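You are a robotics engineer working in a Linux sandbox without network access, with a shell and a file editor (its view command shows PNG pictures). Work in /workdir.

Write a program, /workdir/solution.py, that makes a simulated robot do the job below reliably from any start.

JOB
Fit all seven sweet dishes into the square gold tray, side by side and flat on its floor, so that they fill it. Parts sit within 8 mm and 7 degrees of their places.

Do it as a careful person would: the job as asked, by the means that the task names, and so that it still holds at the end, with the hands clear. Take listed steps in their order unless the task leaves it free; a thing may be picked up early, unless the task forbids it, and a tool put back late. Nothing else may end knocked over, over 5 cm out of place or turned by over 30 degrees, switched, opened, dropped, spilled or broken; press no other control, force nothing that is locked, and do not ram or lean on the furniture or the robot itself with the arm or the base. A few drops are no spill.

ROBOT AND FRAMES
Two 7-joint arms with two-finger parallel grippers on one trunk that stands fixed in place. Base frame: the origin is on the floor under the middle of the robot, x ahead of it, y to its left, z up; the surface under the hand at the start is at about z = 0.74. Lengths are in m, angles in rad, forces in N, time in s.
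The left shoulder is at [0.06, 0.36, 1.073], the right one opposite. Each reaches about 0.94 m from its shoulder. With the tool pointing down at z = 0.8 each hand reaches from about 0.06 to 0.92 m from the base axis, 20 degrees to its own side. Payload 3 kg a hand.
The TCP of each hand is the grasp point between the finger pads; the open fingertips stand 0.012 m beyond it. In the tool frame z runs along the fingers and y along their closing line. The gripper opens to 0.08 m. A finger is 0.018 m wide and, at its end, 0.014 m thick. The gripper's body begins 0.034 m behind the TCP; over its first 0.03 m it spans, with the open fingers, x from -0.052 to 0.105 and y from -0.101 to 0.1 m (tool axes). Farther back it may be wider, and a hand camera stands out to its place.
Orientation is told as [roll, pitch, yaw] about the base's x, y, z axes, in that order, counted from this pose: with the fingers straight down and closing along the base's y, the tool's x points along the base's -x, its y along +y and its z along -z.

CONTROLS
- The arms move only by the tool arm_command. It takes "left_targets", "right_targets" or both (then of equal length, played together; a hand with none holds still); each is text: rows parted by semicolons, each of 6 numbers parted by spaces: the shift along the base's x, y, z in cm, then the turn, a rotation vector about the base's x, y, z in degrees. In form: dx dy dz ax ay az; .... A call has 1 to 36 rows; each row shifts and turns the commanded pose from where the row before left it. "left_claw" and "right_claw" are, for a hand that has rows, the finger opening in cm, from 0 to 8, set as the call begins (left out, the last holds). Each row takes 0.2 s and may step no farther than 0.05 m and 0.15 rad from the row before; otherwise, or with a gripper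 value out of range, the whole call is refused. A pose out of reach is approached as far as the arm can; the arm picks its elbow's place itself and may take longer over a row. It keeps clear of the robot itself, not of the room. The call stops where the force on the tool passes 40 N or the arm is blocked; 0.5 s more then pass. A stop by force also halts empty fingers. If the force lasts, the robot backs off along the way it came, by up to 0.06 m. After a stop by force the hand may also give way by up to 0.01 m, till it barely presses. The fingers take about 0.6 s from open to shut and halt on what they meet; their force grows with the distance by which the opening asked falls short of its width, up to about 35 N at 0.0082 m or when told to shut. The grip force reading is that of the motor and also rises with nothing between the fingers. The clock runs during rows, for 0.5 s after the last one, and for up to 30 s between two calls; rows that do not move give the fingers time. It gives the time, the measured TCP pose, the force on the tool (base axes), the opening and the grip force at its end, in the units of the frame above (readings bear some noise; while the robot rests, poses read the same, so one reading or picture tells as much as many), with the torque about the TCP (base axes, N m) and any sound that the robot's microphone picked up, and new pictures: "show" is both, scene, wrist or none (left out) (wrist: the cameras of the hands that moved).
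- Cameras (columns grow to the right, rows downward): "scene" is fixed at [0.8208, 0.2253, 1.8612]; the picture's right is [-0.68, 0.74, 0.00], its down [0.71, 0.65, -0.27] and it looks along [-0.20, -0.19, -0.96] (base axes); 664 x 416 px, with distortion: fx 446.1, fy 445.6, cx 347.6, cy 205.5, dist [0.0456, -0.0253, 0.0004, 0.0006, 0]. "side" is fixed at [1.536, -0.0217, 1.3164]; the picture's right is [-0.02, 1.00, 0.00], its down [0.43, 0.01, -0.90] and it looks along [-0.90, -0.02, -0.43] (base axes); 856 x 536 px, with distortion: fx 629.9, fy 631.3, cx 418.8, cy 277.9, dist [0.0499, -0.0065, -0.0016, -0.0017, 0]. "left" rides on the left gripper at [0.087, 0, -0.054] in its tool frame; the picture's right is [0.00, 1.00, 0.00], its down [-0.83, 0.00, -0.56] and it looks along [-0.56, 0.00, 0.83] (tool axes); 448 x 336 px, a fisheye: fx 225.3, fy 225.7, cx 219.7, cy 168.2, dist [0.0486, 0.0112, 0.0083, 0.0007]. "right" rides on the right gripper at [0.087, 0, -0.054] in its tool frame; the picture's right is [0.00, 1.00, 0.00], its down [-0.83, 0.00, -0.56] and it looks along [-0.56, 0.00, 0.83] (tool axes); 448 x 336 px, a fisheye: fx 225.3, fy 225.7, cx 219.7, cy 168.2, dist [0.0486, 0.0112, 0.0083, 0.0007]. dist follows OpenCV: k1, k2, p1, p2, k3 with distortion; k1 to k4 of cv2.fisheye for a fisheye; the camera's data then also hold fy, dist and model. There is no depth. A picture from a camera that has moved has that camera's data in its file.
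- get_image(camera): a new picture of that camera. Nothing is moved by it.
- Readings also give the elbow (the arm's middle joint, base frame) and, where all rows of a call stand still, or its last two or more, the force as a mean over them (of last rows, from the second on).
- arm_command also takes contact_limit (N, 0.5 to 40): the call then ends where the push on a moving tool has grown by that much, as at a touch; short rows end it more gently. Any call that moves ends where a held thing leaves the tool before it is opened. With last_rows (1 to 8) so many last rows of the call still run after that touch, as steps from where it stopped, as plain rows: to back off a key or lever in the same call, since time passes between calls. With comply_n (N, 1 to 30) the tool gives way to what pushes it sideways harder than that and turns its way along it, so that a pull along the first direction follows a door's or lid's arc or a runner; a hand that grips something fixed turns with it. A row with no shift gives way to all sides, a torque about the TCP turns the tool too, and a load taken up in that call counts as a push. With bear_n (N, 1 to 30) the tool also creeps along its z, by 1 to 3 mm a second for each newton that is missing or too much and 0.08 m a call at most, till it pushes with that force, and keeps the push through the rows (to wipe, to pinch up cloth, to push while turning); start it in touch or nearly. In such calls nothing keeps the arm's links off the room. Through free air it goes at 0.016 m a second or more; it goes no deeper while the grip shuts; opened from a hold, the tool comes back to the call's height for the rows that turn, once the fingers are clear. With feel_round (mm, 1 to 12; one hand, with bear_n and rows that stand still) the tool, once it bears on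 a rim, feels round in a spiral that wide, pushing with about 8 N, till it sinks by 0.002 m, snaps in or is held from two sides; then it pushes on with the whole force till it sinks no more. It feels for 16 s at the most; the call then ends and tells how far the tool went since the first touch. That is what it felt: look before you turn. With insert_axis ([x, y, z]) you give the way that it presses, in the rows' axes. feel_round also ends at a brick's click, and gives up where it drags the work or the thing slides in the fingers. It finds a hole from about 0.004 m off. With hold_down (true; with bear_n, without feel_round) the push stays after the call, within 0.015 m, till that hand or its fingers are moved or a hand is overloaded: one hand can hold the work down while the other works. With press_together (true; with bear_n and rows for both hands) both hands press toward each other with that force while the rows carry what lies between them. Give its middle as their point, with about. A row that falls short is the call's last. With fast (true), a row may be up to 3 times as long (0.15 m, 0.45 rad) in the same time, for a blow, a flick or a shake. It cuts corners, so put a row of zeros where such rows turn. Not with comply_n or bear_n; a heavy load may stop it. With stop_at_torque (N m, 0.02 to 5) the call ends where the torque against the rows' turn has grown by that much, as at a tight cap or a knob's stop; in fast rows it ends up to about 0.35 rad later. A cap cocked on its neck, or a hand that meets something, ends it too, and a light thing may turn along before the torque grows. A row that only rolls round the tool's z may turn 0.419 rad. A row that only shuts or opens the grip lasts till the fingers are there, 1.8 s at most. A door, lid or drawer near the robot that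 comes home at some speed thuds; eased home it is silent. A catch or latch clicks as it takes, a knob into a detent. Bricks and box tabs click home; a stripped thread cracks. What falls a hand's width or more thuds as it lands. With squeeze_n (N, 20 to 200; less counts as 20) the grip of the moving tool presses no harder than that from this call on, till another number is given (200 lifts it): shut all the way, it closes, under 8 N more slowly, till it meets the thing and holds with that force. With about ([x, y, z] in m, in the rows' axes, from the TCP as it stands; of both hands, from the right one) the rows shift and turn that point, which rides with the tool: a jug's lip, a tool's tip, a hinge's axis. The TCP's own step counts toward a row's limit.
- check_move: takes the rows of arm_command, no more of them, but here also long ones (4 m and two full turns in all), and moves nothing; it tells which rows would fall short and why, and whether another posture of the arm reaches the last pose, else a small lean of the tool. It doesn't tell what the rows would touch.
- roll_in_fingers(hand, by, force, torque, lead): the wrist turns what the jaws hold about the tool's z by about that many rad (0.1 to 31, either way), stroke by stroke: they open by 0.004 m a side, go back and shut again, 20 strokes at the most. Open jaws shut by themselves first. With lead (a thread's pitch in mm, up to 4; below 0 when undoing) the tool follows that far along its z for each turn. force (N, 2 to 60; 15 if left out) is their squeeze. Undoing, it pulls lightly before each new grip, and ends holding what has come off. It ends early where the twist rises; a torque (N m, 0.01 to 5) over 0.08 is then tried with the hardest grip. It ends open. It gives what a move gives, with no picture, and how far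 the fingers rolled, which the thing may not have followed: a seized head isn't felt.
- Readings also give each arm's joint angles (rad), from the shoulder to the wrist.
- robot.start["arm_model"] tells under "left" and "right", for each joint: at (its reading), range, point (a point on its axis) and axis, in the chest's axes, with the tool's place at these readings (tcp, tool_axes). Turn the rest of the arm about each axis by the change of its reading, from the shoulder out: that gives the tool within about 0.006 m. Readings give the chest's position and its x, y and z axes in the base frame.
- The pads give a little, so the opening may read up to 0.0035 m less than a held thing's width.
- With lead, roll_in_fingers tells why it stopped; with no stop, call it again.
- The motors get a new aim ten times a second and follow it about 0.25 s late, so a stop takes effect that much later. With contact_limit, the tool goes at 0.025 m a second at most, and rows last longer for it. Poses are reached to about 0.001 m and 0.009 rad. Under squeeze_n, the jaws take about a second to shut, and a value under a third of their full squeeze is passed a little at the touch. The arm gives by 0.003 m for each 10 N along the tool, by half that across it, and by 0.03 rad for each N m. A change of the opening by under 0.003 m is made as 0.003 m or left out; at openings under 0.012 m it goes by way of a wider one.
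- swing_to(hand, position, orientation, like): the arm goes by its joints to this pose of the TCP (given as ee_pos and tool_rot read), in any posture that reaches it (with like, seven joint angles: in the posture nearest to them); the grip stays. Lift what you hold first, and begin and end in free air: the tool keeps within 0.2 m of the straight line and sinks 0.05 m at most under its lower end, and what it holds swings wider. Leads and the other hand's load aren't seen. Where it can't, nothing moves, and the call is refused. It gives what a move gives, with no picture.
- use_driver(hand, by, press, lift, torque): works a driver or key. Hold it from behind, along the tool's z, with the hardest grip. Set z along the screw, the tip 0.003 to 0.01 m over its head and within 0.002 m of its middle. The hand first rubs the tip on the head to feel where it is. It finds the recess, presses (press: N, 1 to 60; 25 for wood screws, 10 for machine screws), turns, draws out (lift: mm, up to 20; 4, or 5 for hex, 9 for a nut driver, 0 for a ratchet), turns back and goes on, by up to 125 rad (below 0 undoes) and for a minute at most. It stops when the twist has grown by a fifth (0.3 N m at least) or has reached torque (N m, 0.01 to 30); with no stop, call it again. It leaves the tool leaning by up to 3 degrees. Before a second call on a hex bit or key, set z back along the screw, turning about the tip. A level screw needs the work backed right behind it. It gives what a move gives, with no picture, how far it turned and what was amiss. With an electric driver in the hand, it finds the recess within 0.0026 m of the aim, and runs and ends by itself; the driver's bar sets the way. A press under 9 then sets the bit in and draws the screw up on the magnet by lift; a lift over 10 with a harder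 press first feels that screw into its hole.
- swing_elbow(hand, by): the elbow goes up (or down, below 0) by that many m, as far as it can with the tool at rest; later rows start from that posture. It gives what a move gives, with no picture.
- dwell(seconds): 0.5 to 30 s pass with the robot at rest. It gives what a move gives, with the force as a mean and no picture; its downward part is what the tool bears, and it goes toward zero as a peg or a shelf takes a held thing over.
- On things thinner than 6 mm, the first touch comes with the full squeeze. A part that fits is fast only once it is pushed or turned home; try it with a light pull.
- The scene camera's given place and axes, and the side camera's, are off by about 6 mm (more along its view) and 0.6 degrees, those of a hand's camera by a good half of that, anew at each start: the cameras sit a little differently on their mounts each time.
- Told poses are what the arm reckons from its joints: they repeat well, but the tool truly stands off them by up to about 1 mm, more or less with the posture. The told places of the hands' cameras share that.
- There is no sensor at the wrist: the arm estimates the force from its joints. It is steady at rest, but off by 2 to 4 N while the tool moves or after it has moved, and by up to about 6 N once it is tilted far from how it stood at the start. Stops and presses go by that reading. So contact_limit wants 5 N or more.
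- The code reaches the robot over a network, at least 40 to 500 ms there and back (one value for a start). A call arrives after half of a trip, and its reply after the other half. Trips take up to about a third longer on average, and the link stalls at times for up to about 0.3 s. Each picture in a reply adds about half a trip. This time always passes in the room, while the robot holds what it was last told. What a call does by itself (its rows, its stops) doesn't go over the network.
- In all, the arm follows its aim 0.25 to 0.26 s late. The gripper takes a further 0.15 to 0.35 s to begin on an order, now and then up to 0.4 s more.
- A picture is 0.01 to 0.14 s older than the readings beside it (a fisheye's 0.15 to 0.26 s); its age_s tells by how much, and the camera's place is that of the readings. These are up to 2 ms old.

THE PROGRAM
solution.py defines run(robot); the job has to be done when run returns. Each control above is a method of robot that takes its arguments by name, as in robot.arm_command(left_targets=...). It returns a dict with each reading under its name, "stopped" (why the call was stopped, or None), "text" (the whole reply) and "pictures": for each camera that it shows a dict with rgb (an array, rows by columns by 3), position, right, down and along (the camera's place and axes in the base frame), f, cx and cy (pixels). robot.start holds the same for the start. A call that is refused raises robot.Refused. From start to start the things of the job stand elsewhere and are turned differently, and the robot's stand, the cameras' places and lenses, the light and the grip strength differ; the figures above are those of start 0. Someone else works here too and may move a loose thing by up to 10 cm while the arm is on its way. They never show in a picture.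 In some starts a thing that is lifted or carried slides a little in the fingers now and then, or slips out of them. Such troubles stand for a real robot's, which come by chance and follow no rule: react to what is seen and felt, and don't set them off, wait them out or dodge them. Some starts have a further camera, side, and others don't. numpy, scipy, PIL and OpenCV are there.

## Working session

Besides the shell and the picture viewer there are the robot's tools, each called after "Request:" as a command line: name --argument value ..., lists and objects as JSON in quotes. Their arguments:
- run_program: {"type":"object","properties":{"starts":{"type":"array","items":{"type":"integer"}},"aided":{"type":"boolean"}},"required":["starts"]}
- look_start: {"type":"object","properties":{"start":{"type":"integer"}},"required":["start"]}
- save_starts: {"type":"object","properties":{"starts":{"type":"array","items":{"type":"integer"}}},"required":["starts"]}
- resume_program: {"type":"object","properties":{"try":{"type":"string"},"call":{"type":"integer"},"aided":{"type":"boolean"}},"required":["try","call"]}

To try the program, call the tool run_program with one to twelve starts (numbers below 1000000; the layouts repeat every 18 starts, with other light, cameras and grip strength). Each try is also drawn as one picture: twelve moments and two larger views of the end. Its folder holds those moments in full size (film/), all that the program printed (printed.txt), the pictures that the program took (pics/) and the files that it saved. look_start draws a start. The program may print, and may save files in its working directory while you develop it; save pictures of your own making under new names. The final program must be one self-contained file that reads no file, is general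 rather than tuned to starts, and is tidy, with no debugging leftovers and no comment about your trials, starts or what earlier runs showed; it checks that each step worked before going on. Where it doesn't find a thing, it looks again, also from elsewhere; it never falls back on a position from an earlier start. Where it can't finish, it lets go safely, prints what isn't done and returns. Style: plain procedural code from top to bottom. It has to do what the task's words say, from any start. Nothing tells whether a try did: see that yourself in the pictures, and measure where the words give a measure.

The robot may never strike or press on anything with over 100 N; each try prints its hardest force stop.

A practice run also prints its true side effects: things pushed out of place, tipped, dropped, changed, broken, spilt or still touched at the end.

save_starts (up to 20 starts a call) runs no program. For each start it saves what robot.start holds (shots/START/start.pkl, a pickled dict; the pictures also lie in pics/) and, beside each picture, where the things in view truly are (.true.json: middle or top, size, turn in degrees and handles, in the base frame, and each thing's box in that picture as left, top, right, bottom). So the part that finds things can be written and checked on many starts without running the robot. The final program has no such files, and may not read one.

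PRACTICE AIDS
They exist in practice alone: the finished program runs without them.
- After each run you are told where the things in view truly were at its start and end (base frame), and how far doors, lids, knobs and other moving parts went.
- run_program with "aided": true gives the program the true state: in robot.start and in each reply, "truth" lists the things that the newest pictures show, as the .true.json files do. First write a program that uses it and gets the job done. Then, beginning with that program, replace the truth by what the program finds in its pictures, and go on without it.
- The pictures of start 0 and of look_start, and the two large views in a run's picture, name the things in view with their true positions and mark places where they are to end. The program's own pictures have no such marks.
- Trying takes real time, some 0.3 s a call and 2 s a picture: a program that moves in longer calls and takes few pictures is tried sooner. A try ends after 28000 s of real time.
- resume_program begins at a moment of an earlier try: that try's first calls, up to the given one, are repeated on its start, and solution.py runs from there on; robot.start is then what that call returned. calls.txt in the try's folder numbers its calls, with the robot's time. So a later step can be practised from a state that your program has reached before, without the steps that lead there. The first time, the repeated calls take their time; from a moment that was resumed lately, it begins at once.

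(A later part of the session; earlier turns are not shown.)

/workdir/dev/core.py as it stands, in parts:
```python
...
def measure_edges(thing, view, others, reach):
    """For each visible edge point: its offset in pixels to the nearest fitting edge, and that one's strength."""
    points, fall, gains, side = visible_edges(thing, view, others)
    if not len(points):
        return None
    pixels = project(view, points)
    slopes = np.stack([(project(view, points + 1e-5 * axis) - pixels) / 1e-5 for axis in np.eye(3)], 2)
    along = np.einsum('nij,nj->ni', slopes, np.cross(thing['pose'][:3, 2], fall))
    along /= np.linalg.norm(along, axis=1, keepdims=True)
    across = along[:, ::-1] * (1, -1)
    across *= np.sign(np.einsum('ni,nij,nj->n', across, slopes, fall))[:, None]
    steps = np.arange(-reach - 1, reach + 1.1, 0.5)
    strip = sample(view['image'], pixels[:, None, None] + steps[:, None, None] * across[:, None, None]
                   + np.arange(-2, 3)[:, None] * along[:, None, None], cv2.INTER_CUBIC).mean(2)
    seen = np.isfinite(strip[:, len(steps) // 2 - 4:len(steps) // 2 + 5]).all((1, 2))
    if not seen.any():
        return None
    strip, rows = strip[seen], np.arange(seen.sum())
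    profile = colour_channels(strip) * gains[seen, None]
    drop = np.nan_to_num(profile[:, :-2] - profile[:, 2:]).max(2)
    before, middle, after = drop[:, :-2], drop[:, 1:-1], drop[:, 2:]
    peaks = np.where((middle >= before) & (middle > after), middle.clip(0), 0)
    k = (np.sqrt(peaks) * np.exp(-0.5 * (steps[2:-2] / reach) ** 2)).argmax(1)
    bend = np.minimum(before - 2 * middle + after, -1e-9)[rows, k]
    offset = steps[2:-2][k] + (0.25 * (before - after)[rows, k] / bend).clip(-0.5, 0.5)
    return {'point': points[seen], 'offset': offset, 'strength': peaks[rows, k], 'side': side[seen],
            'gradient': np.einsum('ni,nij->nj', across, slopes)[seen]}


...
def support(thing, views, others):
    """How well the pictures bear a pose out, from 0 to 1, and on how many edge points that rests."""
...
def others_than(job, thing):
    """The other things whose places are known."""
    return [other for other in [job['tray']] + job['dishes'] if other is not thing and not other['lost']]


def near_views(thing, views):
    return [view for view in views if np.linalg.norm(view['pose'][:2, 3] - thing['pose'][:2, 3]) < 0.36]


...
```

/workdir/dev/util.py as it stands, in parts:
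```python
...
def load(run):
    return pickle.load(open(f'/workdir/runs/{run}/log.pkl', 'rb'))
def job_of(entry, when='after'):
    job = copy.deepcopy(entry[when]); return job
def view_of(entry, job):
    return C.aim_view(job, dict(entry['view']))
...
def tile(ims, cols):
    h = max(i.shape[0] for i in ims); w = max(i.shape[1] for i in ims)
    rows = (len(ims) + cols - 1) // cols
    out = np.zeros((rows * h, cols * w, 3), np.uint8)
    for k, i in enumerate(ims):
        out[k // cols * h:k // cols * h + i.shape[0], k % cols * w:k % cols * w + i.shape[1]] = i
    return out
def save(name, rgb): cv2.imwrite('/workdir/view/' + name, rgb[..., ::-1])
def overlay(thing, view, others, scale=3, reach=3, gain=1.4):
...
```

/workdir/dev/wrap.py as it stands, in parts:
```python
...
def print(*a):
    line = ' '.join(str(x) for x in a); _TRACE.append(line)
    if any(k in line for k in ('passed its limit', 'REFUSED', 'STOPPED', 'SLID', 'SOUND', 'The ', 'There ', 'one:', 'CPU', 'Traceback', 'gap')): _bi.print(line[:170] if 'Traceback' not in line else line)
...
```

View /workdir/view/ends020.png

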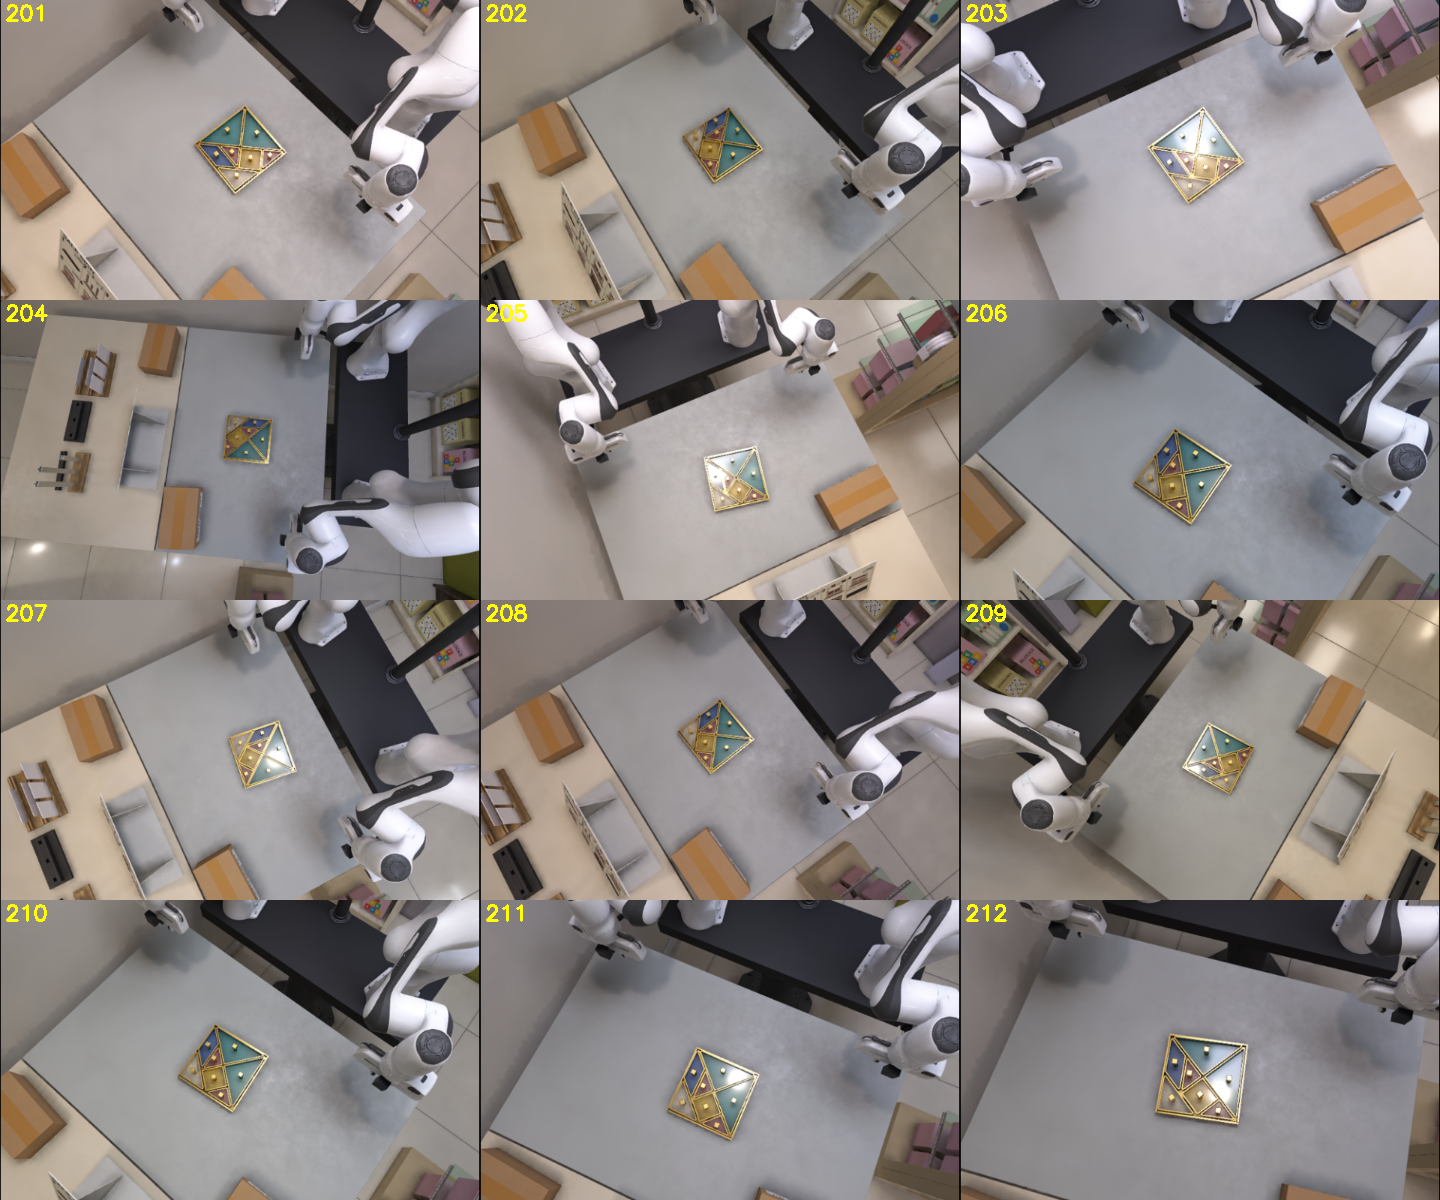

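Request:
run_program --starts '[213,214,215,216,217,218,219,220,221,222,223,224]'

```text
start 213: the program ran to its end; ended at 320 s after 198 calls; force stops 0; side effects: none; picture: runs/021_start213/film.png
truly, at the start (base frame, m): gold sweet tray middle [0.653, -0.002, 0.751], turned 94.0 degrees; large teal dish middle [0.684, 0.221, 0.767], turned 16.0 degrees; large teal dish middle [0.644, -0.203, 0.767], turned 178.0 degrees; cream dish middle [0.408, -0.33, 0.767], turned 87.0 degrees; slanted blue dish middle [0.687, -0.376, 0.767], turned 71.0 degrees; small pink dish middle [0.619, 0.399, 0.767], turned -13.0 degrees; square yellow dish middle [0.47, 0.457, 0.767], turned -175.0 degrees; small pink dish middle [0.328, 0.291, 0.767], turned -149.0 degrees
truly, at the end (base frame, m): gold sweet tray middle [0.653, -0.002, 0.751], turned 94.0 degrees; large teal dish middle [0.649, 0.055, 0.775], turned -176.0 degrees; large teal dish middle [0.596, -0.004, 0.775], turned -86.0 degrees; cream dish middle [0.742, -0.08, 0.775], turned -131.0 degrees; slanted blue dish middle [0.631, -0.088, 0.775], turned -177.0 degrees; small pink dish middle [0.655, -0.03, 0.775], turned 4.0 degrees; square yellow dish middle [0.708, 0.002, 0.775], turned 49.0 degrees; small pink dish middle [0.734, 0.059, 0.775], turned 94.0 degrees
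Done: all seven dishes lie flat in the tray, side by side.

start 214: the program ran to its end; ended at 464 s after 260 calls; force stops 0; side effects: none; picture: runs/021_start214/film.png
truly, at the start (base frame, m): gold sweet tray middle [0.638, 0.044, 0.751], turned 99.0 degrees; large teal dish middle [0.623, 0.264, 0.767], turned 0.0 degrees; large teal dish middle [0.546, -0.205, 0.767], turned 154.0 degrees; cream dish middle [0.529, -0.434, 0.767], turned 178.0 degrees; slanted blue dish middle [0.769, -0.291, 0.767], turned -52.0 degrees; small pink dish middle [0.731, 0.438, 0.767], turned -125.0 degrees; square yellow dish middle [0.621, 0.479, 0.767], turned -170.0 degrees; small pink dish middle [0.372, 0.386, 0.767], turned -142.0 degrees
truly, at the end (base frame, m): gold sweet tray middle [0.638, 0.044, 0.751], turned 99.0 degrees; large teal dish middle [0.629, 0.101, 0.775], turned -171.0 degrees; large teal dish middle [0.581, 0.036, 0.775], turned -81.0 degrees; cream dish middle [0.732, -0.026, 0.775], turned -127.0 degrees; slanted blue dish middle [0.623, -0.044, 0.775], turned 8.0 degrees; small pink dish middle [0.713, 0.112, 0.775], turned 99.0 degrees; square yellow dish middle [0.693, 0.053, 0.775], turned 54.0 degrees; small pink dish middle [0.642, 0.015, 0.775], turned 9.0 degrees
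Done: all seven dishes lie flat in the tray, side by side.

start 215: the program ran to its end; ended at 317 s after 197 calls; force stops 0; side effects: none; picture: runs/021_start215/film.png
truly, at the start (base frame, m): gold sweet tray middle [0.633, 0.101, 0.751], turned -82.0 degrees; large teal dish middle [0.691, 0.308, 0.767], turned -2.0 degrees; large teal dish middle [0.596, -0.132, 0.767], turned 171.0 degrees; cream dish middle [0.631, -0.348, 0.767], turned 74.0 degrees; slanted blue dish middle [0.862, -0.148, 0.767], turned -7.0 degrees; small pink dish middle [0.798, 0.458, 0.767], turned -1.0 degrees; square yellow dish middle [0.625, 0.508, 0.767], turned 142.0 degrees; small pink dish middle [0.487, 0.443, 0.767], turned 130.0 degrees
truly, at the end (base frame, m): gold sweet tray middle [0.633, 0.101, 0.751], turned -82.0 degrees; large teal dish middle [0.625, 0.157, 0.775], turned -172.0 degrees; large teal dish middle [0.577, 0.093, 0.775], turned -82.0 degrees; cream dish middle [0.727, 0.031, 0.775], turned -127.0 degrees; slanted blue dish middle [0.617, 0.014, 0.775], turned 8.0 degrees; small pink dish middle [0.637, 0.072, 0.775], turned 8.0 degrees; square yellow dish middle [0.688, 0.109, 0.775], turned 53.0 degrees; small pink dish middle [0.71, 0.169, 0.775], turned 98.0 degrees
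Done: all seven dishes lie flat in the tray, side by side.

start 216: the program ran to its end; ended at 428 s after 240 calls; force stops 0; side effects: none; picture: runs/021_start216/film.png
truly, at the start (base frame, m): gold sweet tray middle [0.653, 0.024, 0.751], turned -90.0 degrees; large teal dish middle [0.667, 0.222, 0.767], turned 2.0 degrees; large teal dish middle [0.64, -0.223, 0.767], turned 173.0 degrees; cream dish middle [0.571, -0.433, 0.767], turned -20.0 degrees; slanted blue dish middle [0.762, -0.448, 0.767], turned 92.0 degrees; small pink dish middle [0.829, 0.23, 0.767], turned 71.0 degrees; square yellow dish middle [0.692, 0.431, 0.767], turned -62.0 degrees; small pink dish middle [0.483, 0.234, 0.767], turned -177.0 degrees
truly, at the end (base frame, m): gold sweet tray middle [0.653, 0.024, 0.751], turned -90.0 degrees; large teal dish middle [0.652, 0.081, 0.775], turned 180.0 degrees; large teal dish middle [0.596, 0.024, 0.775], turned -90.0 degrees; cream dish middle [0.736, -0.059, 0.775], turned -135.0 degrees; slanted blue dish middle [0.625, -0.061, 0.775], turned 180.0 degrees; small pink dish middle [0.653, -0.006, 0.775], turned 0.0 degrees; square yellow dish middle [0.708, 0.024, 0.775], turned -45.0 degrees; small pink dish middle [0.738, 0.08, 0.775], turned 90.0 degrees
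The square dish is no longer seen where it was.
The small dish slipped out of the fingers.
The small dish slipped out of the fingers.
Done: all seven dishes lie flat in the tray, side by side.

start 217: the program ran to its end; ended at 295 s after 196 calls; force stops 0; side effects: none; picture: runs/021_start217/film.png
truly, at the start (base frame, m): gold sweet tray middle [0.596, 0.002, 0.751], turned 94.0 degrees; large teal dish middle [0.542, 0.205, 0.767], turned 2.0 degrees; large teal dish middle [0.541, -0.227, 0.767], turned 2.0 degrees; cream dish middle [0.577, -0.404, 0.767], turned 142.0 degrees; slanted blue dish middle [0.832, -0.296, 0.767], turned -18.0 degrees; small pink dish middle [0.737, 0.268, 0.767], turned 60.0 degrees; square yellow dish middle [0.623, 0.463, 0.767], turned 145.0 degrees; small pink dish middle [0.552, 0.337, 0.767], turned 40.0 degrees
truly, at the end (base frame, m): gold sweet tray middle [0.596, 0.002, 0.751], turned 94.0 degrees; large teal dish middle [0.592, 0.06, 0.775], turned -177.0 degrees; large teal dish middle [0.538, 0.0, 0.775], turned -86.0 degrees; cream dish middle [0.684, -0.076, 0.775], turned -132.0 degrees; slanted blue dish middle [0.574, -0.083, 0.775], turned 4.0 degrees; small pink dish middle [0.596, -0.026, 0.775], turned 4.0 degrees; square yellow dish middle [0.651, 0.006, 0.775], turned 49.0 degrees; small pink dish middle [0.677, 0.063, 0.775], turned 94.0 degrees
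Done: all seven dishes lie flat in the tray, side by side.

start 218: the program ran to its end; ended at 324 s after 196 calls; force stops 0; side effects: none; picture: runs/021_start218/film.png
truly, at the start (base frame, m): gold sweet tray middle [0.621, 0.112, 0.751], turned -89.0 degrees; large teal dish middle [0.593, 0.314, 0.767], turned -3.0 degrees; large teal dish middle [0.619, -0.117, 0.767], turned -179.0 degrees; cream dish middle [0.475, -0.271, 0.767], turned -93.0 degrees; slanted blue dish middle [0.799, -0.283, 0.767], turned -71.0 degrees; small pink dish middle [0.871, 0.313, 0.767], turned 106.0 degrees; square yellow dish middle [0.685, 0.537, 0.767], turned -28.0 degrees; small pink dish middle [0.505, 0.503, 0.767], turned -58.0 degrees; sweet set carton middle [0.9, 0.52, 0.79], turned -87.0 degrees
truly, at the end (base frame, m): gold sweet tray middle [0.621, 0.112, 0.751], turned -89.0 degrees; large teal dish middle [0.563, 0.112, 0.775], turned -89.0 degrees; large teal dish middle [0.619, 0.17, 0.775], turned -179.0 degrees; cream dish middle [0.703, 0.03, 0.775], turned -134.0 degrees; slanted blue dish middle [0.593, 0.028, 0.775], turned 1.0 degrees; small pink dish middle [0.62, 0.083, 0.775], turned 1.0 degrees; square yellow dish middle [0.675, 0.113, 0.775], turned -134.0 degrees; small pink dish middle [0.703, 0.169, 0.775], turned 91.0 degrees
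Done: all seven dishes lie flat in the tray, side by side.

start 219: the program ran to its end; ended at 324 s after 198 calls; force stops 0; side effects: none; picture: runs/021_start219/film.png
truly, at the start (base frame, m): gold sweet tray middle [0.539, 0.05, 0.751], turned 176.0 degrees; large teal dish middle [0.499, 0.267, 0.767], turned -6.0 degrees; large teal dish middle [0.611, -0.151, 0.767], turned -178.0 degrees; cream dish middle [0.344, -0.227, 0.767], turned -152.0 degrees; slanted blue dish middle [0.6, -0.403, 0.767], turned -16.0 degrees; small pink dish middle [0.74, 0.378, 0.767], turned 165.0 degrees; square yellow dish middle [0.585, 0.483, 0.767], turned 0.0 degrees; small pink dish middle [0.469, 0.444, 0.767], turned 126.0 degrees; sweet set carton middle [0.9, 0.47, 0.79], turned -87.0 degrees
truly, at the end (base frame, m): gold sweet tray middle [0.539, 0.05, 0.751], turned 176.0 degrees; large teal dish middle [0.482, 0.053, 0.775], turned -94.0 degrees; large teal dish middle [0.536, -0.007, 0.775], turned -4.0 degrees; cream dish middle [0.628, 0.127, 0.775], turned -49.0 degrees; slanted blue dish middle [0.619, 0.018, 0.775], turned 86.0 degrees; small pink dish middle [0.568, 0.049, 0.775], turned 86.0 degrees; square yellow dish middle [0.541, 0.107, 0.775], turned -139.0 degrees; small pink dish middle [0.488, 0.139, 0.775], turned 176.0 degrees
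Done: all seven dishes lie flat in the tray, side by side.

start 220: the program ran to its end; ended at 334 s after 199 calls; force stops 0; side effects: none; picture: runs/021_start220/film.png
truly, at the start (base frame, m): gold sweet tray middle [0.606, -0.074, 0.751], turned -90.0 degrees; large teal dish middle [0.557, 0.131, 0.767], turned 4.0 degrees; large teal dish middle [0.586, -0.274, 0.767], turned -179.0 degrees; cream dish middle [0.471, -0.429, 0.767], turned 64.0 degrees; slanted blue dish middle [0.855, -0.305, 0.767], turned 70.0 degrees; small pink dish middle [0.714, 0.258, 0.767], turned 82.0 degrees; square yellow dish middle [0.723, 0.4, 0.767], turned -102.0 degrees; small pink dish middle [0.54, 0.335, 0.767], turned 134.0 degrees; sweet set carton middle [0.9, 0.37, 0.79], turned -87.0 degrees
truly, at the end (base frame, m): gold sweet tray middle [0.606, -0.074, 0.751], turned -90.0 degrees; large teal dish middle [0.607, -0.017, 0.775], turned 179.0 degrees; large teal dish middle [0.548, -0.074, 0.775], turned -90.0 degrees; cream dish middle [0.688, -0.158, 0.775], turned -135.0 degrees; slanted blue dish middle [0.579, -0.158, 0.775], turned 180.0 degrees; small pink dish middle [0.606, -0.103, 0.775], turned 0.0 degrees; square yellow dish middle [0.662, -0.075, 0.775], turned -135.0 degrees; small pink dish middle [0.692, -0.02, 0.775], turned 90.0 degrees
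Done: all seven dishes lie flat in the tray, side by side.

start 221: the program ran to its end; ended at 328 s after 212 calls; force stops 0; side effects: none; picture: runs/021_start221/film.png
truly, at the start (base frame, m): gold sweet tray middle [0.516, 0.107, 0.751], turned 11.0 degrees; large teal dish middle [0.654, 0.329, 0.767], turned -9.0 degrees; large teal dish middle [0.677, -0.128, 0.767], turned 173.0 degrees; cream dish middle [0.461, -0.301, 0.767], turned -111.0 degrees; slanted blue dish middle [0.638, -0.238, 0.767], turned 2.0 degrees; small pink dish middle [0.739, 0.487, 0.767], turned 73.0 degrees; square yellow dish middle [0.579, 0.55, 0.767], turned 90.0 degrees; small pink dish middle [0.465, 0.495, 0.767], turned 55.0 degrees
truly, at the end (base frame, m): gold sweet tray middle [0.516, 0.107, 0.751], turned 11.0 degrees; large teal dish middle [0.505, 0.163, 0.775], turned -169.0 degrees; large teal dish middle [0.46, 0.096, 0.775], turned -78.0 degrees; cream dish middle [0.614, 0.042, 0.775], turned -124.0 degrees; slanted blue dish middle [0.505, 0.019, 0.775], turned 11.0 degrees; small pink dish middle [0.589, 0.178, 0.775], turned 101.0 degrees; square yellow dish middle [0.57, 0.118, 0.775], turned -34.0 degrees; small pink dish middle [0.522, 0.078, 0.775], turned 11.0 degrees
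Done: all seven dishes lie flat in the tray, side by side.

start 222: the program ran to its end; ended at 344 s after 196 calls; force stops 0; side effects: none; picture: runs/021_start222/film.png
truly, at the start (base frame, m): gold sweet tray middle [0.627, 0.113, 0.751], turned -1.0 degrees; large teal dish middle [0.562, 0.345, 0.767], turned 5.0 degrees; large teal dish middle [0.536, -0.1, 0.767], turned 165.0 degrees; cream dish middle [0.458, -0.308, 0.767], turned 139.0 degrees; slanted blue dish middle [0.697, -0.302, 0.767], turned -73.0 degrees; small pink dish middle [0.715, 0.365, 0.767], turned 55.0 degrees; square yellow dish middle [0.704, 0.551, 0.767], turned 28.0 degrees; small pink dish middle [0.531, 0.571, 0.767], turned 116.0 degrees
truly, at the end (base frame, m): gold sweet tray middle [0.627, 0.113, 0.751], turned -1.0 degrees; large teal dish middle [0.628, 0.172, 0.775], turned 179.0 degrees; large teal dish middle [0.569, 0.115, 0.775], turned -91.0 degrees; cream dish middle [0.709, 0.03, 0.775], turned -136.0 degrees; slanted blue dish middle [0.598, 0.031, 0.775], turned -1.0 degrees; small pink dish middle [0.625, 0.085, 0.775], turned 0.0 degrees; square yellow dish middle [0.682, 0.114, 0.775], turned -136.0 degrees; small pink dish middle [0.713, 0.17, 0.775], turned 89.0 degrees
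Done: all seven dishes lie flat in the tray, side by side.

start 223: the program ran to its end; ended at 349 s after 210 calls; force stops 0; side effects: none; picture: runs/021_start223/film.png
truly, at the start (base frame, m): gold sweet tray middle [0.678, 0.056, 0.751], turned -101.0 degrees; large teal dish middle [0.643, 0.305, 0.767], turned 7.0 degrees; large teal dish middle [0.751, -0.174, 0.767], turned 177.0 degrees; cream dish middle [0.582, -0.359, 0.767], turned 74.0 degrees; slanted blue dish middle [0.811, -0.325, 0.767], turned -117.0 degrees; small pink dish middle [0.641, 0.452, 0.767], turned 35.0 degrees; square yellow dish middle [0.511, 0.53, 0.767], turned 69.0 degrees; small pink dish middle [0.366, 0.261, 0.767], turned 103.0 degrees
truly, at the end (base frame, m): gold sweet tray middle [0.678, 0.056, 0.751], turned -101.0 degrees; large teal dish middle [0.688, 0.112, 0.775], turned 169.0 degrees; large teal dish middle [0.621, 0.067, 0.775], turned -101.0 degrees; cream dish middle [0.743, -0.042, 0.775], turned -146.0 degrees; slanted blue dish middle [0.635, -0.021, 0.775], turned -12.0 degrees; small pink dish middle [0.773, 0.095, 0.775], turned 79.0 degrees; square yellow dish middle [0.732, 0.046, 0.775], turned -57.0 degrees; small pink dish middle [0.672, 0.027, 0.775], turned -11.0 degrees
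The large dish is no longer seen where it was.
Done: all seven dishes lie flat in the tray, side by side.

start 224: the program ran to its end; ended at 509 s after 300 calls; force stops 0; side effects: none; picture: runs/021_start224/film.png
truly, at the start (base frame, m): gold sweet tray middle [0.639, -0.004, 0.751], turned -85.0 degrees; large teal dish middle [0.617, 0.211, 0.767], turned -4.0 degrees; large teal dish middle [0.595, -0.21, 0.767], turned 175.0 degrees; cream dish middle [0.449, -0.423, 0.767], turned -119.0 degrees; slanted blue dish middle [0.806, -0.402, 0.767], turned -49.0 degrees; small pink dish middle [0.822, 0.182, 0.767], turned 91.0 degrees; square yellow dish middle [0.522, 0.474, 0.767], turned 123.0 degrees; small pink dish middle [0.442, 0.189, 0.767], turned 118.0 degrees; sweet set carton middle [0.9, 0.42, 0.79], turned -87.0 degrees
truly, at the end (base frame, m): gold sweet tray middle [0.639, -0.004, 0.751], turned -85.0 degrees; large teal dish middle [0.634, 0.051, 0.775], turned -175.0 degrees; large teal dish middle [0.582, -0.009, 0.775], turned -85.0 degrees; cream dish middle [0.729, -0.079, 0.775], turned -130.0 degrees; slanted blue dish middle [0.619, -0.091, 0.775], turned 5.0 degrees; small pink dish middle [0.642, -0.035, 0.775], turned 5.0 degrees; square yellow dish middle [0.695, 0.0, 0.775], turned 50.0 degrees; small pink dish middle [0.718, 0.059, 0.775], turned 95.0 degrees
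The square dish is not seen flat in its slot.
The square dish is not seen flat in its slot.
The square dish is not seen flat in its slot.
The square dish is seen leaning or lying on something.
The square dish is not seen flat in its slot.
The square dish is not seen flat in its slot.
Not done: not all dishes are seen flat in their slots. Dishes not in their places: square.
```

View /workdir/runs/020_start205/film.png

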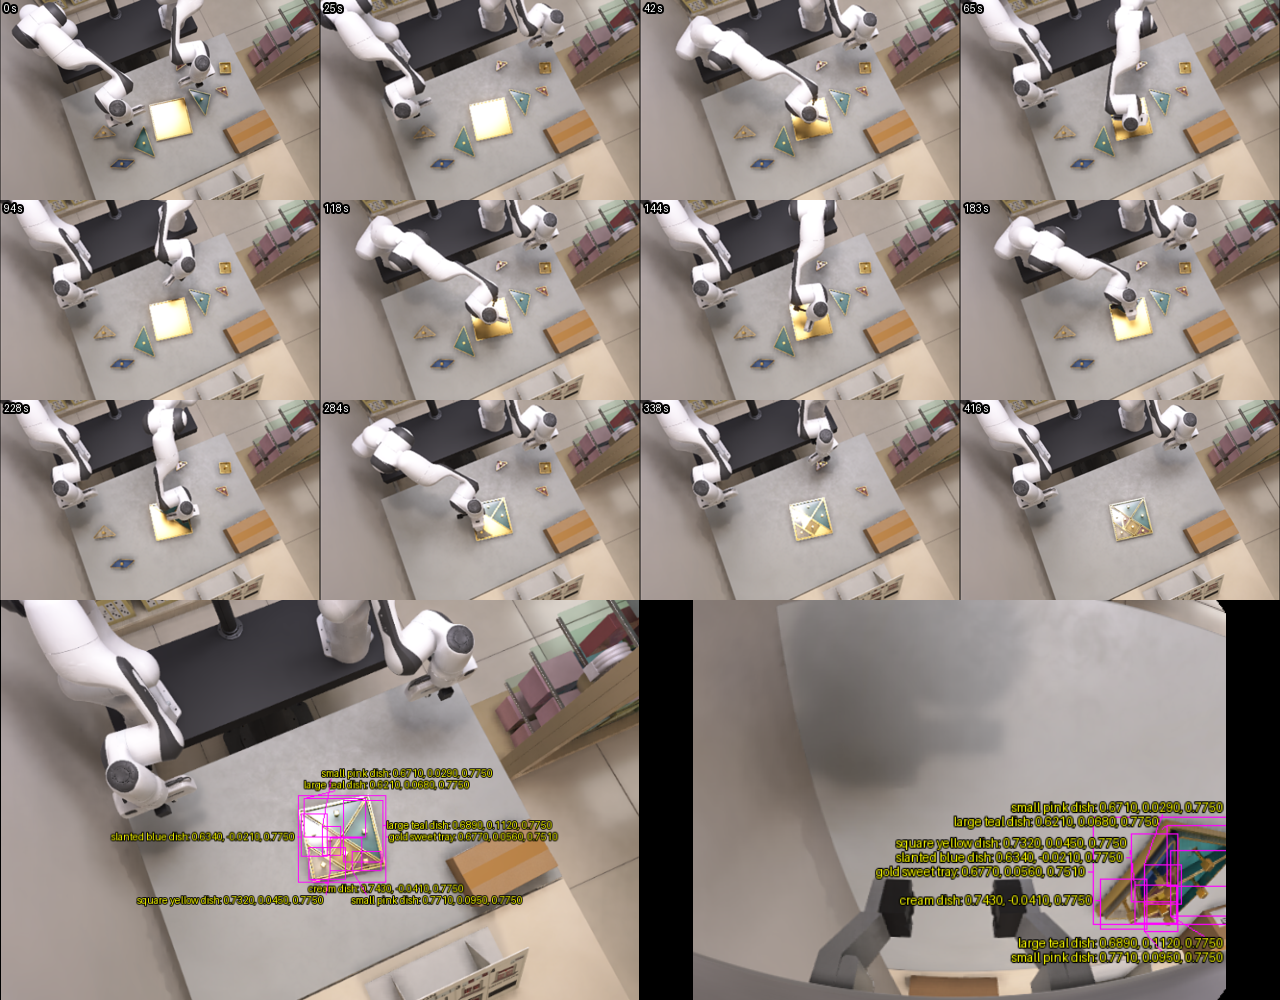

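```bash
cd /workdir; cp solution.py dev/core_v6.py; cat dev/core.py dev/wrap.py > solution.py; cat dev/util.py; cat dev/t_insp2.py | head -40
```

```text
import sys, pickle, copy
sys.path.insert(0, '/workdir/dev')
import numpy as np, cv2
import core as C
def load(run):
    return pickle.load(open(f'/workdir/runs/{run}/log.pkl', 'rb'))
def job_of(entry, when='after'):
    job = copy.deepcopy(entry[when]); return job
def view_of(entry, job):
    return C.aim_view(job, dict(entry['view']))
def crop(view, pts, pad=25, scale=4, img=None):
    px = C.project(view, pts)
    lo = np.clip(px.min(0) - pad, 0, None).astype(int); hi = np.minimum(px.max(0) + pad, view['rgb'].shape[1::-1]).astype(int)
    im = (view['rgb'] if img is None else img)[lo[1]:hi[1], lo[0]:hi[0]]
    im = cv2.resize(im, None, fx=scale, fy=scale, interpolation=cv2.INTER_CUBIC)
    return np.ascontiguousarray(im), lambda p: ((np.asarray(p) - lo + 0.5) * scale - 0.5)
def tile(ims, cols):
    h = max(i.shape[0] for i in ims); w = max(i.shape[1] for i in ims)
    rows = (len(ims) + cols - 1) // cols
    out = np.zeros((rows * h, cols * w, 3), np.uint8)
    for k, i in enumerate(ims):
        out[k // cols * h:k // cols * h + i.shape[0], k % cols * w:k % cols * w + i.shape[1]] = i
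    return out
def save(name, rgb): cv2.imwrite('/workdir/view/' + name, rgb[..., ::-1])
def overlay(thing, view, others, scale=3, reach=3, gain=1.4):
    pts = C.apply(thing['pose'], np.vstack([C.at_height(C.FOOT[thing['kind']], z) for z in (0, 0.025)]))
    im, f = crop(view, pts, 10, scale)
    im = np.clip(im * gain, 0, 255).astype(np.uint8)
    e = C.measure_edges(thing, view, others, reach)
    if e is not None:
        for p, a, o, s in zip(e['pixel'], e['across'], e['offset'], e['strength']):
            q = f(p + a * o); p = f(p)
            col = (255, 0, 0) if s < 0.015 else ((0, 255, 0) if abs(o) < 1.3 else (255, 0, 255))
            cv2.line(im, tuple(np.round(p).astype(int)), tuple(np.round(q).astype(int)), col, 1)
            cv2.circle(im, tuple(np.round(q).astype(int)), 1, col, -1)
    return im
from util import *
from core import *
import glob, os
from multiprocessing import Pool
cv2.setNumThreads(1)
def one(run):
    L=load(run); out=[]
    es=L[-3:]; job=job_of(es[0],'before')
    if not all(d['seated'] for d in job['dishes']): return []
    views=[view_of(e,job) for e in es]; watch_tray(job,views)
    for d in job['dishes']:
        seen=best_fit(job,d['kind'],[d['pose']],views,FREE,NARROW,others_than(job,d))
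        err=inverse(job['tray']['pose']@d['slot'])@seen['pose']
        lo,hi=underside(d['kind'],seen['pose'])-job['table']-TRAY_FLOOR
        out.append((run,d['kind'],seen['support'],seen['points'],1000*lo,1000*hi,1000*np.linalg.norm(apply(err,np.array([0,0,DISH_HEIGHT]))[:2]),np.degrees(abs(wrap(yaw_of(err),2*np.pi/SYMMETRY[d['kind']])))))
    return out
if __name__=='__main__':
    runs=sorted(os.path.basename(p) for pre in sys.argv[1:] for p in glob.glob('/workdir/runs/%s_*'%pre))
    with Pool(2) as p: R=[r for o in p.map(one,runs) for r in o]
    for kind in CORNERS:
        A=np.array([r[2:] for r in R if r[1]==kind])
        if len(A): print(kind,len(A),'\n  min',A.min(0).round(2),'\n  med',np.median(A,0).round(2),'\n  max',A.max(0).round(2))
    for r in R:
        if r[2]<0.68 or r[5]>3.5 or r[6]>3.5 or r[7]>2.5: print(r[0],r[1],np.round(r[2:],2))
```

Request:
run_program --starts '[224,205,214]' --aided true

```text
start 224: the program ran to its end; ended at 370 s after 229 calls; force stops 0; side effects: none; picture: runs/022_start224/film.png
truly, at the start (base frame, m): gold sweet tray middle [0.639, -0.004, 0.751], turned -85.0 degrees; large teal dish middle [0.617, 0.211, 0.767], turned -4.0 degrees; large teal dish middle [0.595, -0.21, 0.767], turned 175.0 degrees; cream dish middle [0.449, -0.423, 0.767], turned -119.0 degrees; slanted blue dish middle [0.806, -0.402, 0.767], turned -49.0 degrees; small pink dish middle [0.822, 0.182, 0.767], turned 91.0 degrees; square yellow dish middle [0.522, 0.474, 0.767], turned 123.0 degrees; small pink dish middle [0.442, 0.189, 0.767], turned 118.0 degrees; sweet set carton middle [0.9, 0.42, 0.79], turned -87.0 degrees
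truly, at the end (base frame, m): gold sweet tray middle [0.639, -0.004, 0.751], turned -85.0 degrees; large teal dish middle [0.634, 0.051, 0.775], turned -175.0 degrees; large teal dish middle [0.581, -0.01, 0.775], turned -85.0 degrees; cream dish middle [0.728, -0.08, 0.775], turned -130.0 degrees; slanted blue dish middle [0.618, -0.091, 0.775], turned 5.0 degrees; small pink dish middle [0.643, -0.034, 0.775], turned 5.0 degrees; square yellow dish middle [0.694, 0.0, 0.775], turned 50.0 degrees; small pink dish middle [0.719, 0.059, 0.775], turned 95.0 degrees
The square dish is not seen flat in its slot.
The square dish is not seen flat in its slot.
Done: all seven dishes lie flat in the tray, side by side.
CPU 47 s elbow (-0.389, 151.2)

start 205: the program ran to its end; ended at 417 s after 245 calls; force stops 0; side effects: none; picture: runs/022_start205/film.png
truly, at the start (base frame, m): gold sweet tray middle [0.677, 0.056, 0.751], turned -101.0 degrees; large teal dish middle [0.643, 0.305, 0.767], turned 7.0 degrees; large teal dish middle [0.751, -0.174, 0.767], turned 177.0 degrees; cream dish middle [0.582, -0.358, 0.767], turned 74.0 degrees; slanted blue dish middle [0.811, -0.325, 0.767], turned -117.0 degrees; small pink dish middle [0.641, 0.452, 0.767], turned 35.0 degrees; square yellow dish middle [0.511, 0.53, 0.767], turned 69.0 degrees; small pink dish middle [0.366, 0.262, 0.767], turned 103.0 degrees
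truly, at the end (base frame, m): gold sweet tray middle [0.677, 0.056, 0.751], turned -101.0 degrees; large teal dish middle [0.688, 0.112, 0.775], turned 169.0 degrees; large teal dish middle [0.621, 0.068, 0.775], turned -101.0 degrees; cream dish middle [0.743, -0.041, 0.775], turned -146.0 degrees; slanted blue dish middle [0.634, -0.021, 0.775], turned -12.0 degrees; small pink dish middle [0.771, 0.095, 0.775], turned 79.0 degrees; square yellow dish middle [0.732, 0.045, 0.775], turned -56.0 degrees; small pink dish middle [0.671, 0.028, 0.775], turned -12.0 degrees
    grip large 0.99 n 171 starts 1 d [-0.2  0.1 -1.6] [-0. -0.  0.] SLID
Done: all seven dishes lie flat in the tray, side by side.
CPU 42 s elbow (-0.3511, 240.7)

start 214: the program ran to its end; ended at 496 s after 287 calls; force stops 0; side effects: none; picture: runs/022_start214/film.png
truly, at the start (base frame, m): gold sweet tray middle [0.638, 0.044, 0.751], turned 99.0 degrees; large teal dish middle [0.623, 0.264, 0.767], turned 0.0 degrees; large teal dish middle [0.546, -0.205, 0.767], turned 154.0 degrees; cream dish middle [0.529, -0.434, 0.767], turned 178.0 degrees; slanted blue dish middle [0.769, -0.291, 0.767], turned -52.0 degrees; small pink dish middle [0.731, 0.438, 0.767], turned -125.0 degrees; square yellow dish middle [0.621, 0.479, 0.767], turned -170.0 degrees; small pink dish middle [0.372, 0.386, 0.767], turned -142.0 degrees
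truly, at the end (base frame, m): gold sweet tray middle [0.638, 0.044, 0.751], turned 99.0 degrees; large teal dish middle [0.629, 0.102, 0.775], turned -171.0 degrees; large teal dish middle [0.581, 0.036, 0.775], turned -81.0 degrees; cream dish middle [0.732, -0.025, 0.775], turned -127.0 degrees; slanted blue dish middle [0.623, -0.044, 0.775], turned 8.0 degrees; small pink dish middle [0.713, 0.112, 0.775], turned 98.0 degrees; square yellow dish middle [0.692, 0.053, 0.775], turned 54.0 degrees; small pink dish middle [0.642, 0.014, 0.775], turned 9.0 degrees
The large dish slipped out of the fingers.
The slanted dish is no longer seen where it was.
    grip small 0.66 n 74 starts 63 d [-8.7 -0.   6.1] [  0.  -14.9  -0. ] SLID
    grip small 0.73 n 71 starts 63 d [-2.6 -0.   4.7] [ 0.1 -8.3 -0.2] SLID
Done: all seven dishes lie flat in the tray, side by side.
CPU 49 s elbow (-0.3779, 186.6)
```

```bash
cd /workdir; for s in 205 214; do grep -A9 "^survey" runs/022_start$s/trace.txt | cut -c1-200 | head -24; done; tail -28 runs/022_start224/trace.txt | cut -c1-170
```

```text
survey 12.6s False table 0.7400 mounts {'left': [4.45, 1.19, -2.41, 0.05, 0.09, 0.19], 'right': [1.14, -0.23, -0.81, 0.14, 0.08, -0.24]} obstacles 254
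   tray (0.6773 0.0565 0.7400 yaw 78.7 tilt 0.0) like 0.86 sup 0.00
   medium (0.5935 -0.3619 0.7398 yaw 74.2 tilt 0.0) like 0.93 sup 0.99
   slanted (0.8115 -0.3250 0.7398 yaw 63.0 tilt 0.0) like 0.90 sup 1.00
   large (0.7519 -0.1567 0.7397 yaw 177.3 tilt 0.0) like 0.96 sup 0.90
   large (0.6450 0.2891 0.7397 yaw 6.9 tilt 0.0) like 0.89 sup 0.97
   small (0.6448 0.4459 0.7397 yaw 34.5 tilt 0.0) like 0.90 sup 0.92
   small (0.3730 0.2640 0.7398 yaw 103.1 tilt 0.0) like 0.86 sup 0.83
  look 29 survey scene t 148.0
survey 11.0s True table 0.7398 mounts {'left': [4.59, 1.32, -2.35, 0.06, 0.04, 0.13], 'right': [0.69, -0.0, -0.74, 0.18, 0.12, -0.28]} obstacles 228
   tray (0.6775 0.0564 0.7398 yaw 78.8 tilt 0.0) like 0.94 sup 0.00
   slanted (0.8119 -0.3248 0.7397 yaw 63.1 tilt 0.0) like 0.94 sup 1.00
   large (0.7522 -0.1567 0.7396 yaw 177.3 tilt 0.0) like 0.96 sup 0.96
   large (0.6446 0.2888 0.7396 yaw 7.1 tilt 0.0) like 0.93 sup 0.92
   medium (0.5939 -0.3618 0.7397 yaw 74.3 tilt 0.0) like 0.84 sup 0.99
   square (0.5097 0.5294 0.7396 yaw 68.7 tilt 0.0) like 1.00 sup 0.62
   small (0.3728 0.2637 0.7397 yaw 103.0 tilt 0.0) like 0.78 sup 0.79
   small (0.6445 0.4449 0.7396 yaw 34.8 tilt 0.0) like 0.87 sup 0.69
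choose_slots 5.1s 
survey 13.8s True table 0.7397 mounts {'left': [0.89, 1.53, -5.37, -0.0, 0.05, -0.78], 'right': [-0.82, 0.31, -0.06, 0.03, -0.24, -0.05]} obstacles 269
   tray (0.6380 0.0441 0.7397 yaw 8.8 tilt 0.0) like 1.00 sup 0.00
   large (0.6236 0.2473 0.7395 yaw -0.4 tilt 0.0) like 0.96 sup 0.97
   square (0.6214 0.4801 0.7397 yaw 10.3 tilt 0.0) like 1.00 sup 0.87
   large (0.5534 -0.1891 0.7396 yaw 153.9 tilt 0.0) like 0.90 sup 0.96
   slanted (0.7694 -0.2907 0.7395 yaw 128.2 tilt 0.0) like 0.92 sup 0.93
   small (0.7245 0.4431 0.7396 yaw -125.4 tilt 0.0) like 0.87 sup 0.98
   medium (0.5301 -0.4222 0.7396 yaw 177.8 tilt 0.0) like 0.86 sup 0.98
   small (0.3673 0.3926 0.7396 yaw -141.7 tilt 0.0) like 0.82 sup 0.81
choose_slots 6.0s 
    confirm small True 1.00 n 71 d [ 0.4 -0.6  0. ] -0.3
    confirm square True 0.91 n 119 d [-0.6 -1.1 -0. ] -0.2
bring 1.1s === small seated True lost False (0.6438 -0.0424 0.7478 yaw 4.9 tilt 0.0)
  look 50 views_of right t 297.5
  look 51 views_of right t 301.2
  look 52 views_of right t 304.9
    confirm square None 0.54 n 398 d [0. 0. 0.] -0.0
The square dish is not seen flat in its slot.
inspect 1.7s False
  look 53 views_of left t 314.0
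  look 54 views_of left t 317.9
search 6.1s square True (0.6936 -0.0003 0.7478 yaw 50.4 tilt 0.0) sup 0.85
  look 55 views_of right t 331.1
  look 56 views_of right t 334.7
  look 57 views_of right t 338.3
    confirm square True 0.62 n 398 d [ 0.1 -0.1  0. ] 0.0
The square dish is not seen flat in its slot.
inspect 1.4s False
  look 58 views_of right t 344.1
  look 59 views_of right t 348.0
search 6.1s square True (0.6935 -0.0002 0.7478 yaw 50.5 tilt 0.0) sup 0.56
  look 60 views_of right t 358.1
  look 61 views_of right t 361.7
  look 62 views_of right t 365.3
    confirm square True 0.60 n 398 d [ 0.3 -0.1  0. ] -0.0
inspect 1.4s True
Done: all seven dishes lie flat in the tray, side by side.
CPU 47 s elbow (-0.389, 151.2)
```

```bash
cd /workdir/dev; sed -i "s/'gradient': np.einsum('ni,nij->nj', across, slopes)\[seen\]}/'gradient': np.einsum('ni,nij->nj', across, slopes)[seen], 'pixel': pixels[seen], 'across': across[seen]}/" core.py
cat > t_sq2.py <<'E'
from util import *
from core import *
L=load('022_start224'); job=job_of(L[50],'before')
views=[view_of(e,job) for e in L[50:53]]
d=[d for d in job['dishes'] if d['kind']=='square'][0]; oth=others_than(job,d)
ims=[]
for v in views:
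    print(support(d,[v],oth)); ims.append(overlay(d,v,oth,4,4,1.2))
L=load('022_start205'); job=job_of(L[30],'before')
d=[d for d in job['dishes'] if d['kind']=='square'][0]; oth=others_than(job,d)
for e in L[:29]:
    if e['view']['camera']=='scene': continue
    v=view_of(e,job)
    if near_views(d,[v]):
        s=support(d,[v],oth); print(s)
        if s[1]>20: ims.append(overlay(d,v,oth,5,4,1.2))
save('sq.png',tile(ims,4))
E
OMP_NUM_THREADS=1 python3 t_sq2.py
```

```text
(0.4101538461538461, 125)
(0.35252113086563686, 146)
(0.40596608116293154, 127)
(0.5692621095518334, 188)
(0.0, 0)
(0.6350503919372901, 190)
(0.8613933236574747, 53)
```

View /workdir/view/sq.png

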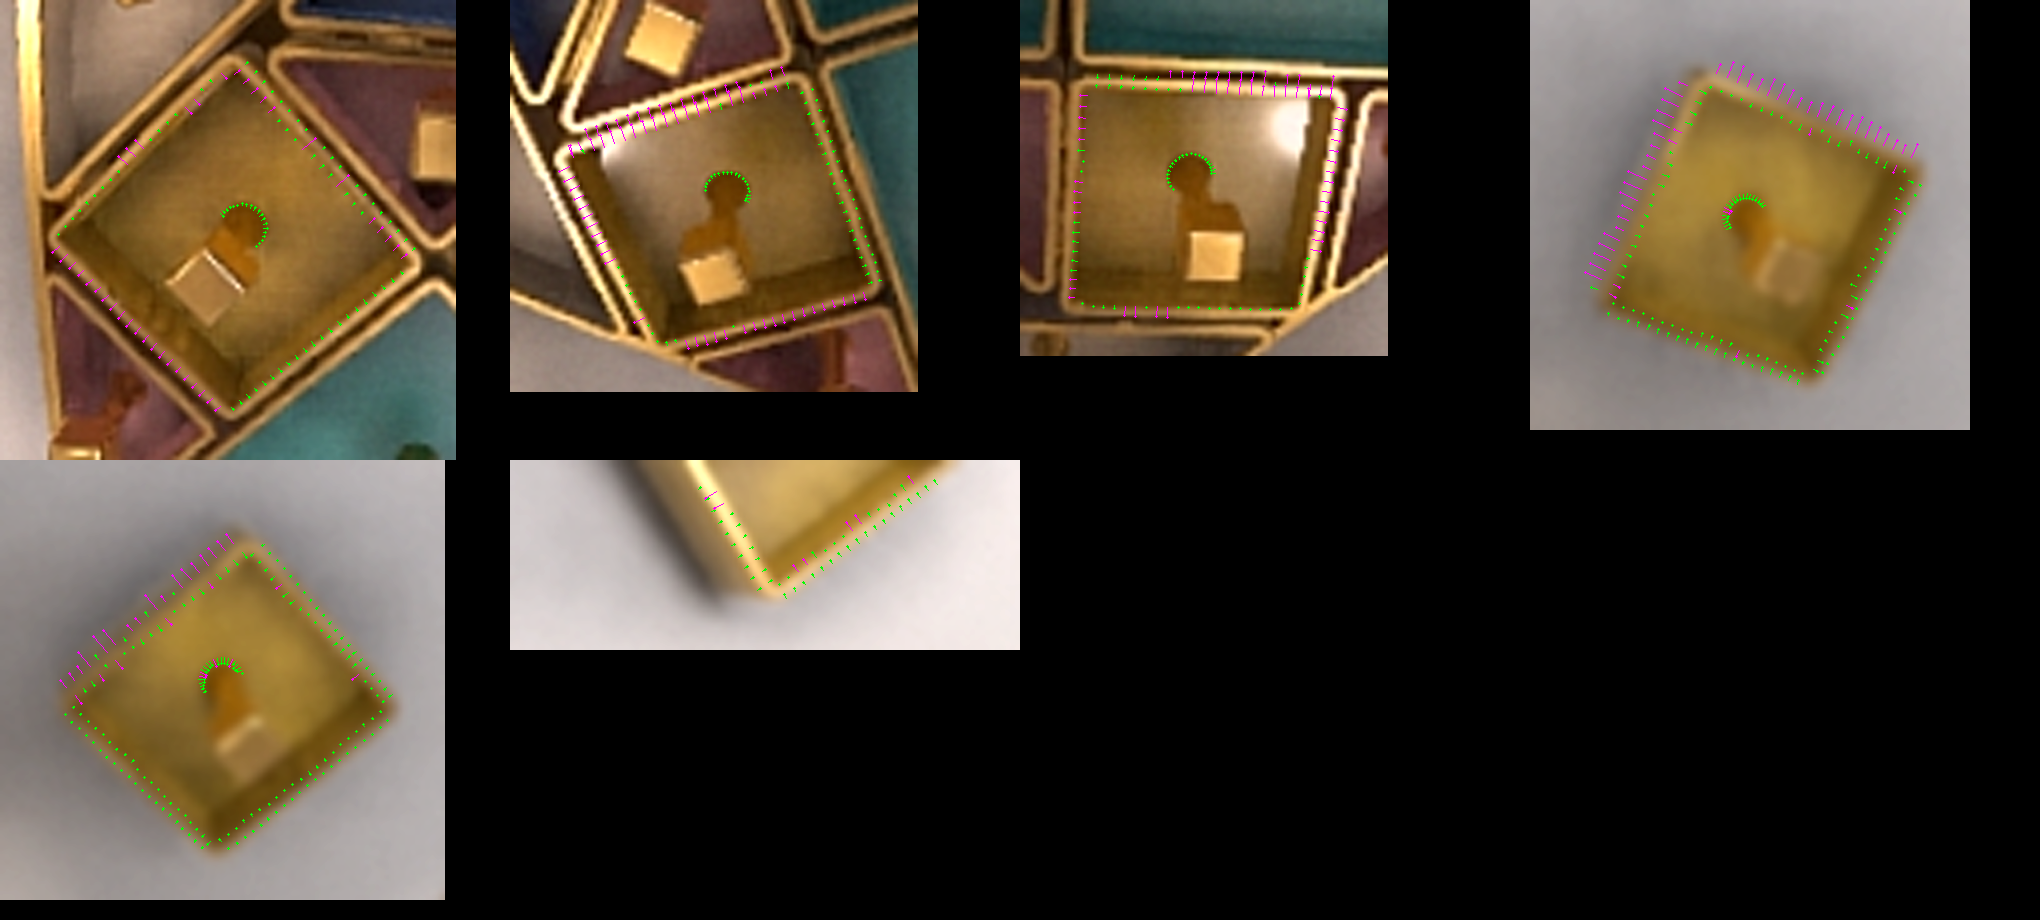

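```bash
cd /workdir/dev; cat t_sq.py | head -60; ls ../runs/*/log.pkl | wc -l; ls -d ../runs/*/log.pkl | sed 's/..\/runs\///; s/_start.*//' | uniq -c
```

```text
from t_tumble import *
run,k,i,t,es=[c for c in pickle.load(open('cases_014.pkl','rb')) if c[1]==79][0]
job=job_of(es[0],'before'); d=job['dishes'][i]; views=[view_of(e,job) for e in es]; others=others_than(job,d)
ims=[]
for v in views[:1]+views[2:5]:
    pts=np.array(t['centre'])+0.05*np.array(list(itertools.product((-1,1),repeat=3)))
    image=cv2.GaussianBlur(v['image'],(0,0),0.7)
    ch=colour_channels(image.reshape(-1,1,3)).reshape(image.shape[:2]+(4,))
    ims.append(crop(v,pts,0,3)[0][:330,:380])
    for c,s in zip(range(4),(1.5,1.5,3,3)):
        g=np.nan_to_num(ch[...,c]); px=project(v,np.array(t['centre'])).astype(int); m=np.median(g[px[1]-15:px[1]+15,px[0]-15:px[0]+15])
        ims.append(crop(v,pts,0,3,np.repeat(np.clip(128+(g-m)*s*128,0,255).astype(np.uint8)[...,None],3,2))[0][:330,:380])
save('a.png',tile(ims,5))
49
      1 002
      1 003
      1 004
      4 008
      2 012
     12 013
      8 014
      6 016
      8 017
      2 018
      1 019
      3 022
```

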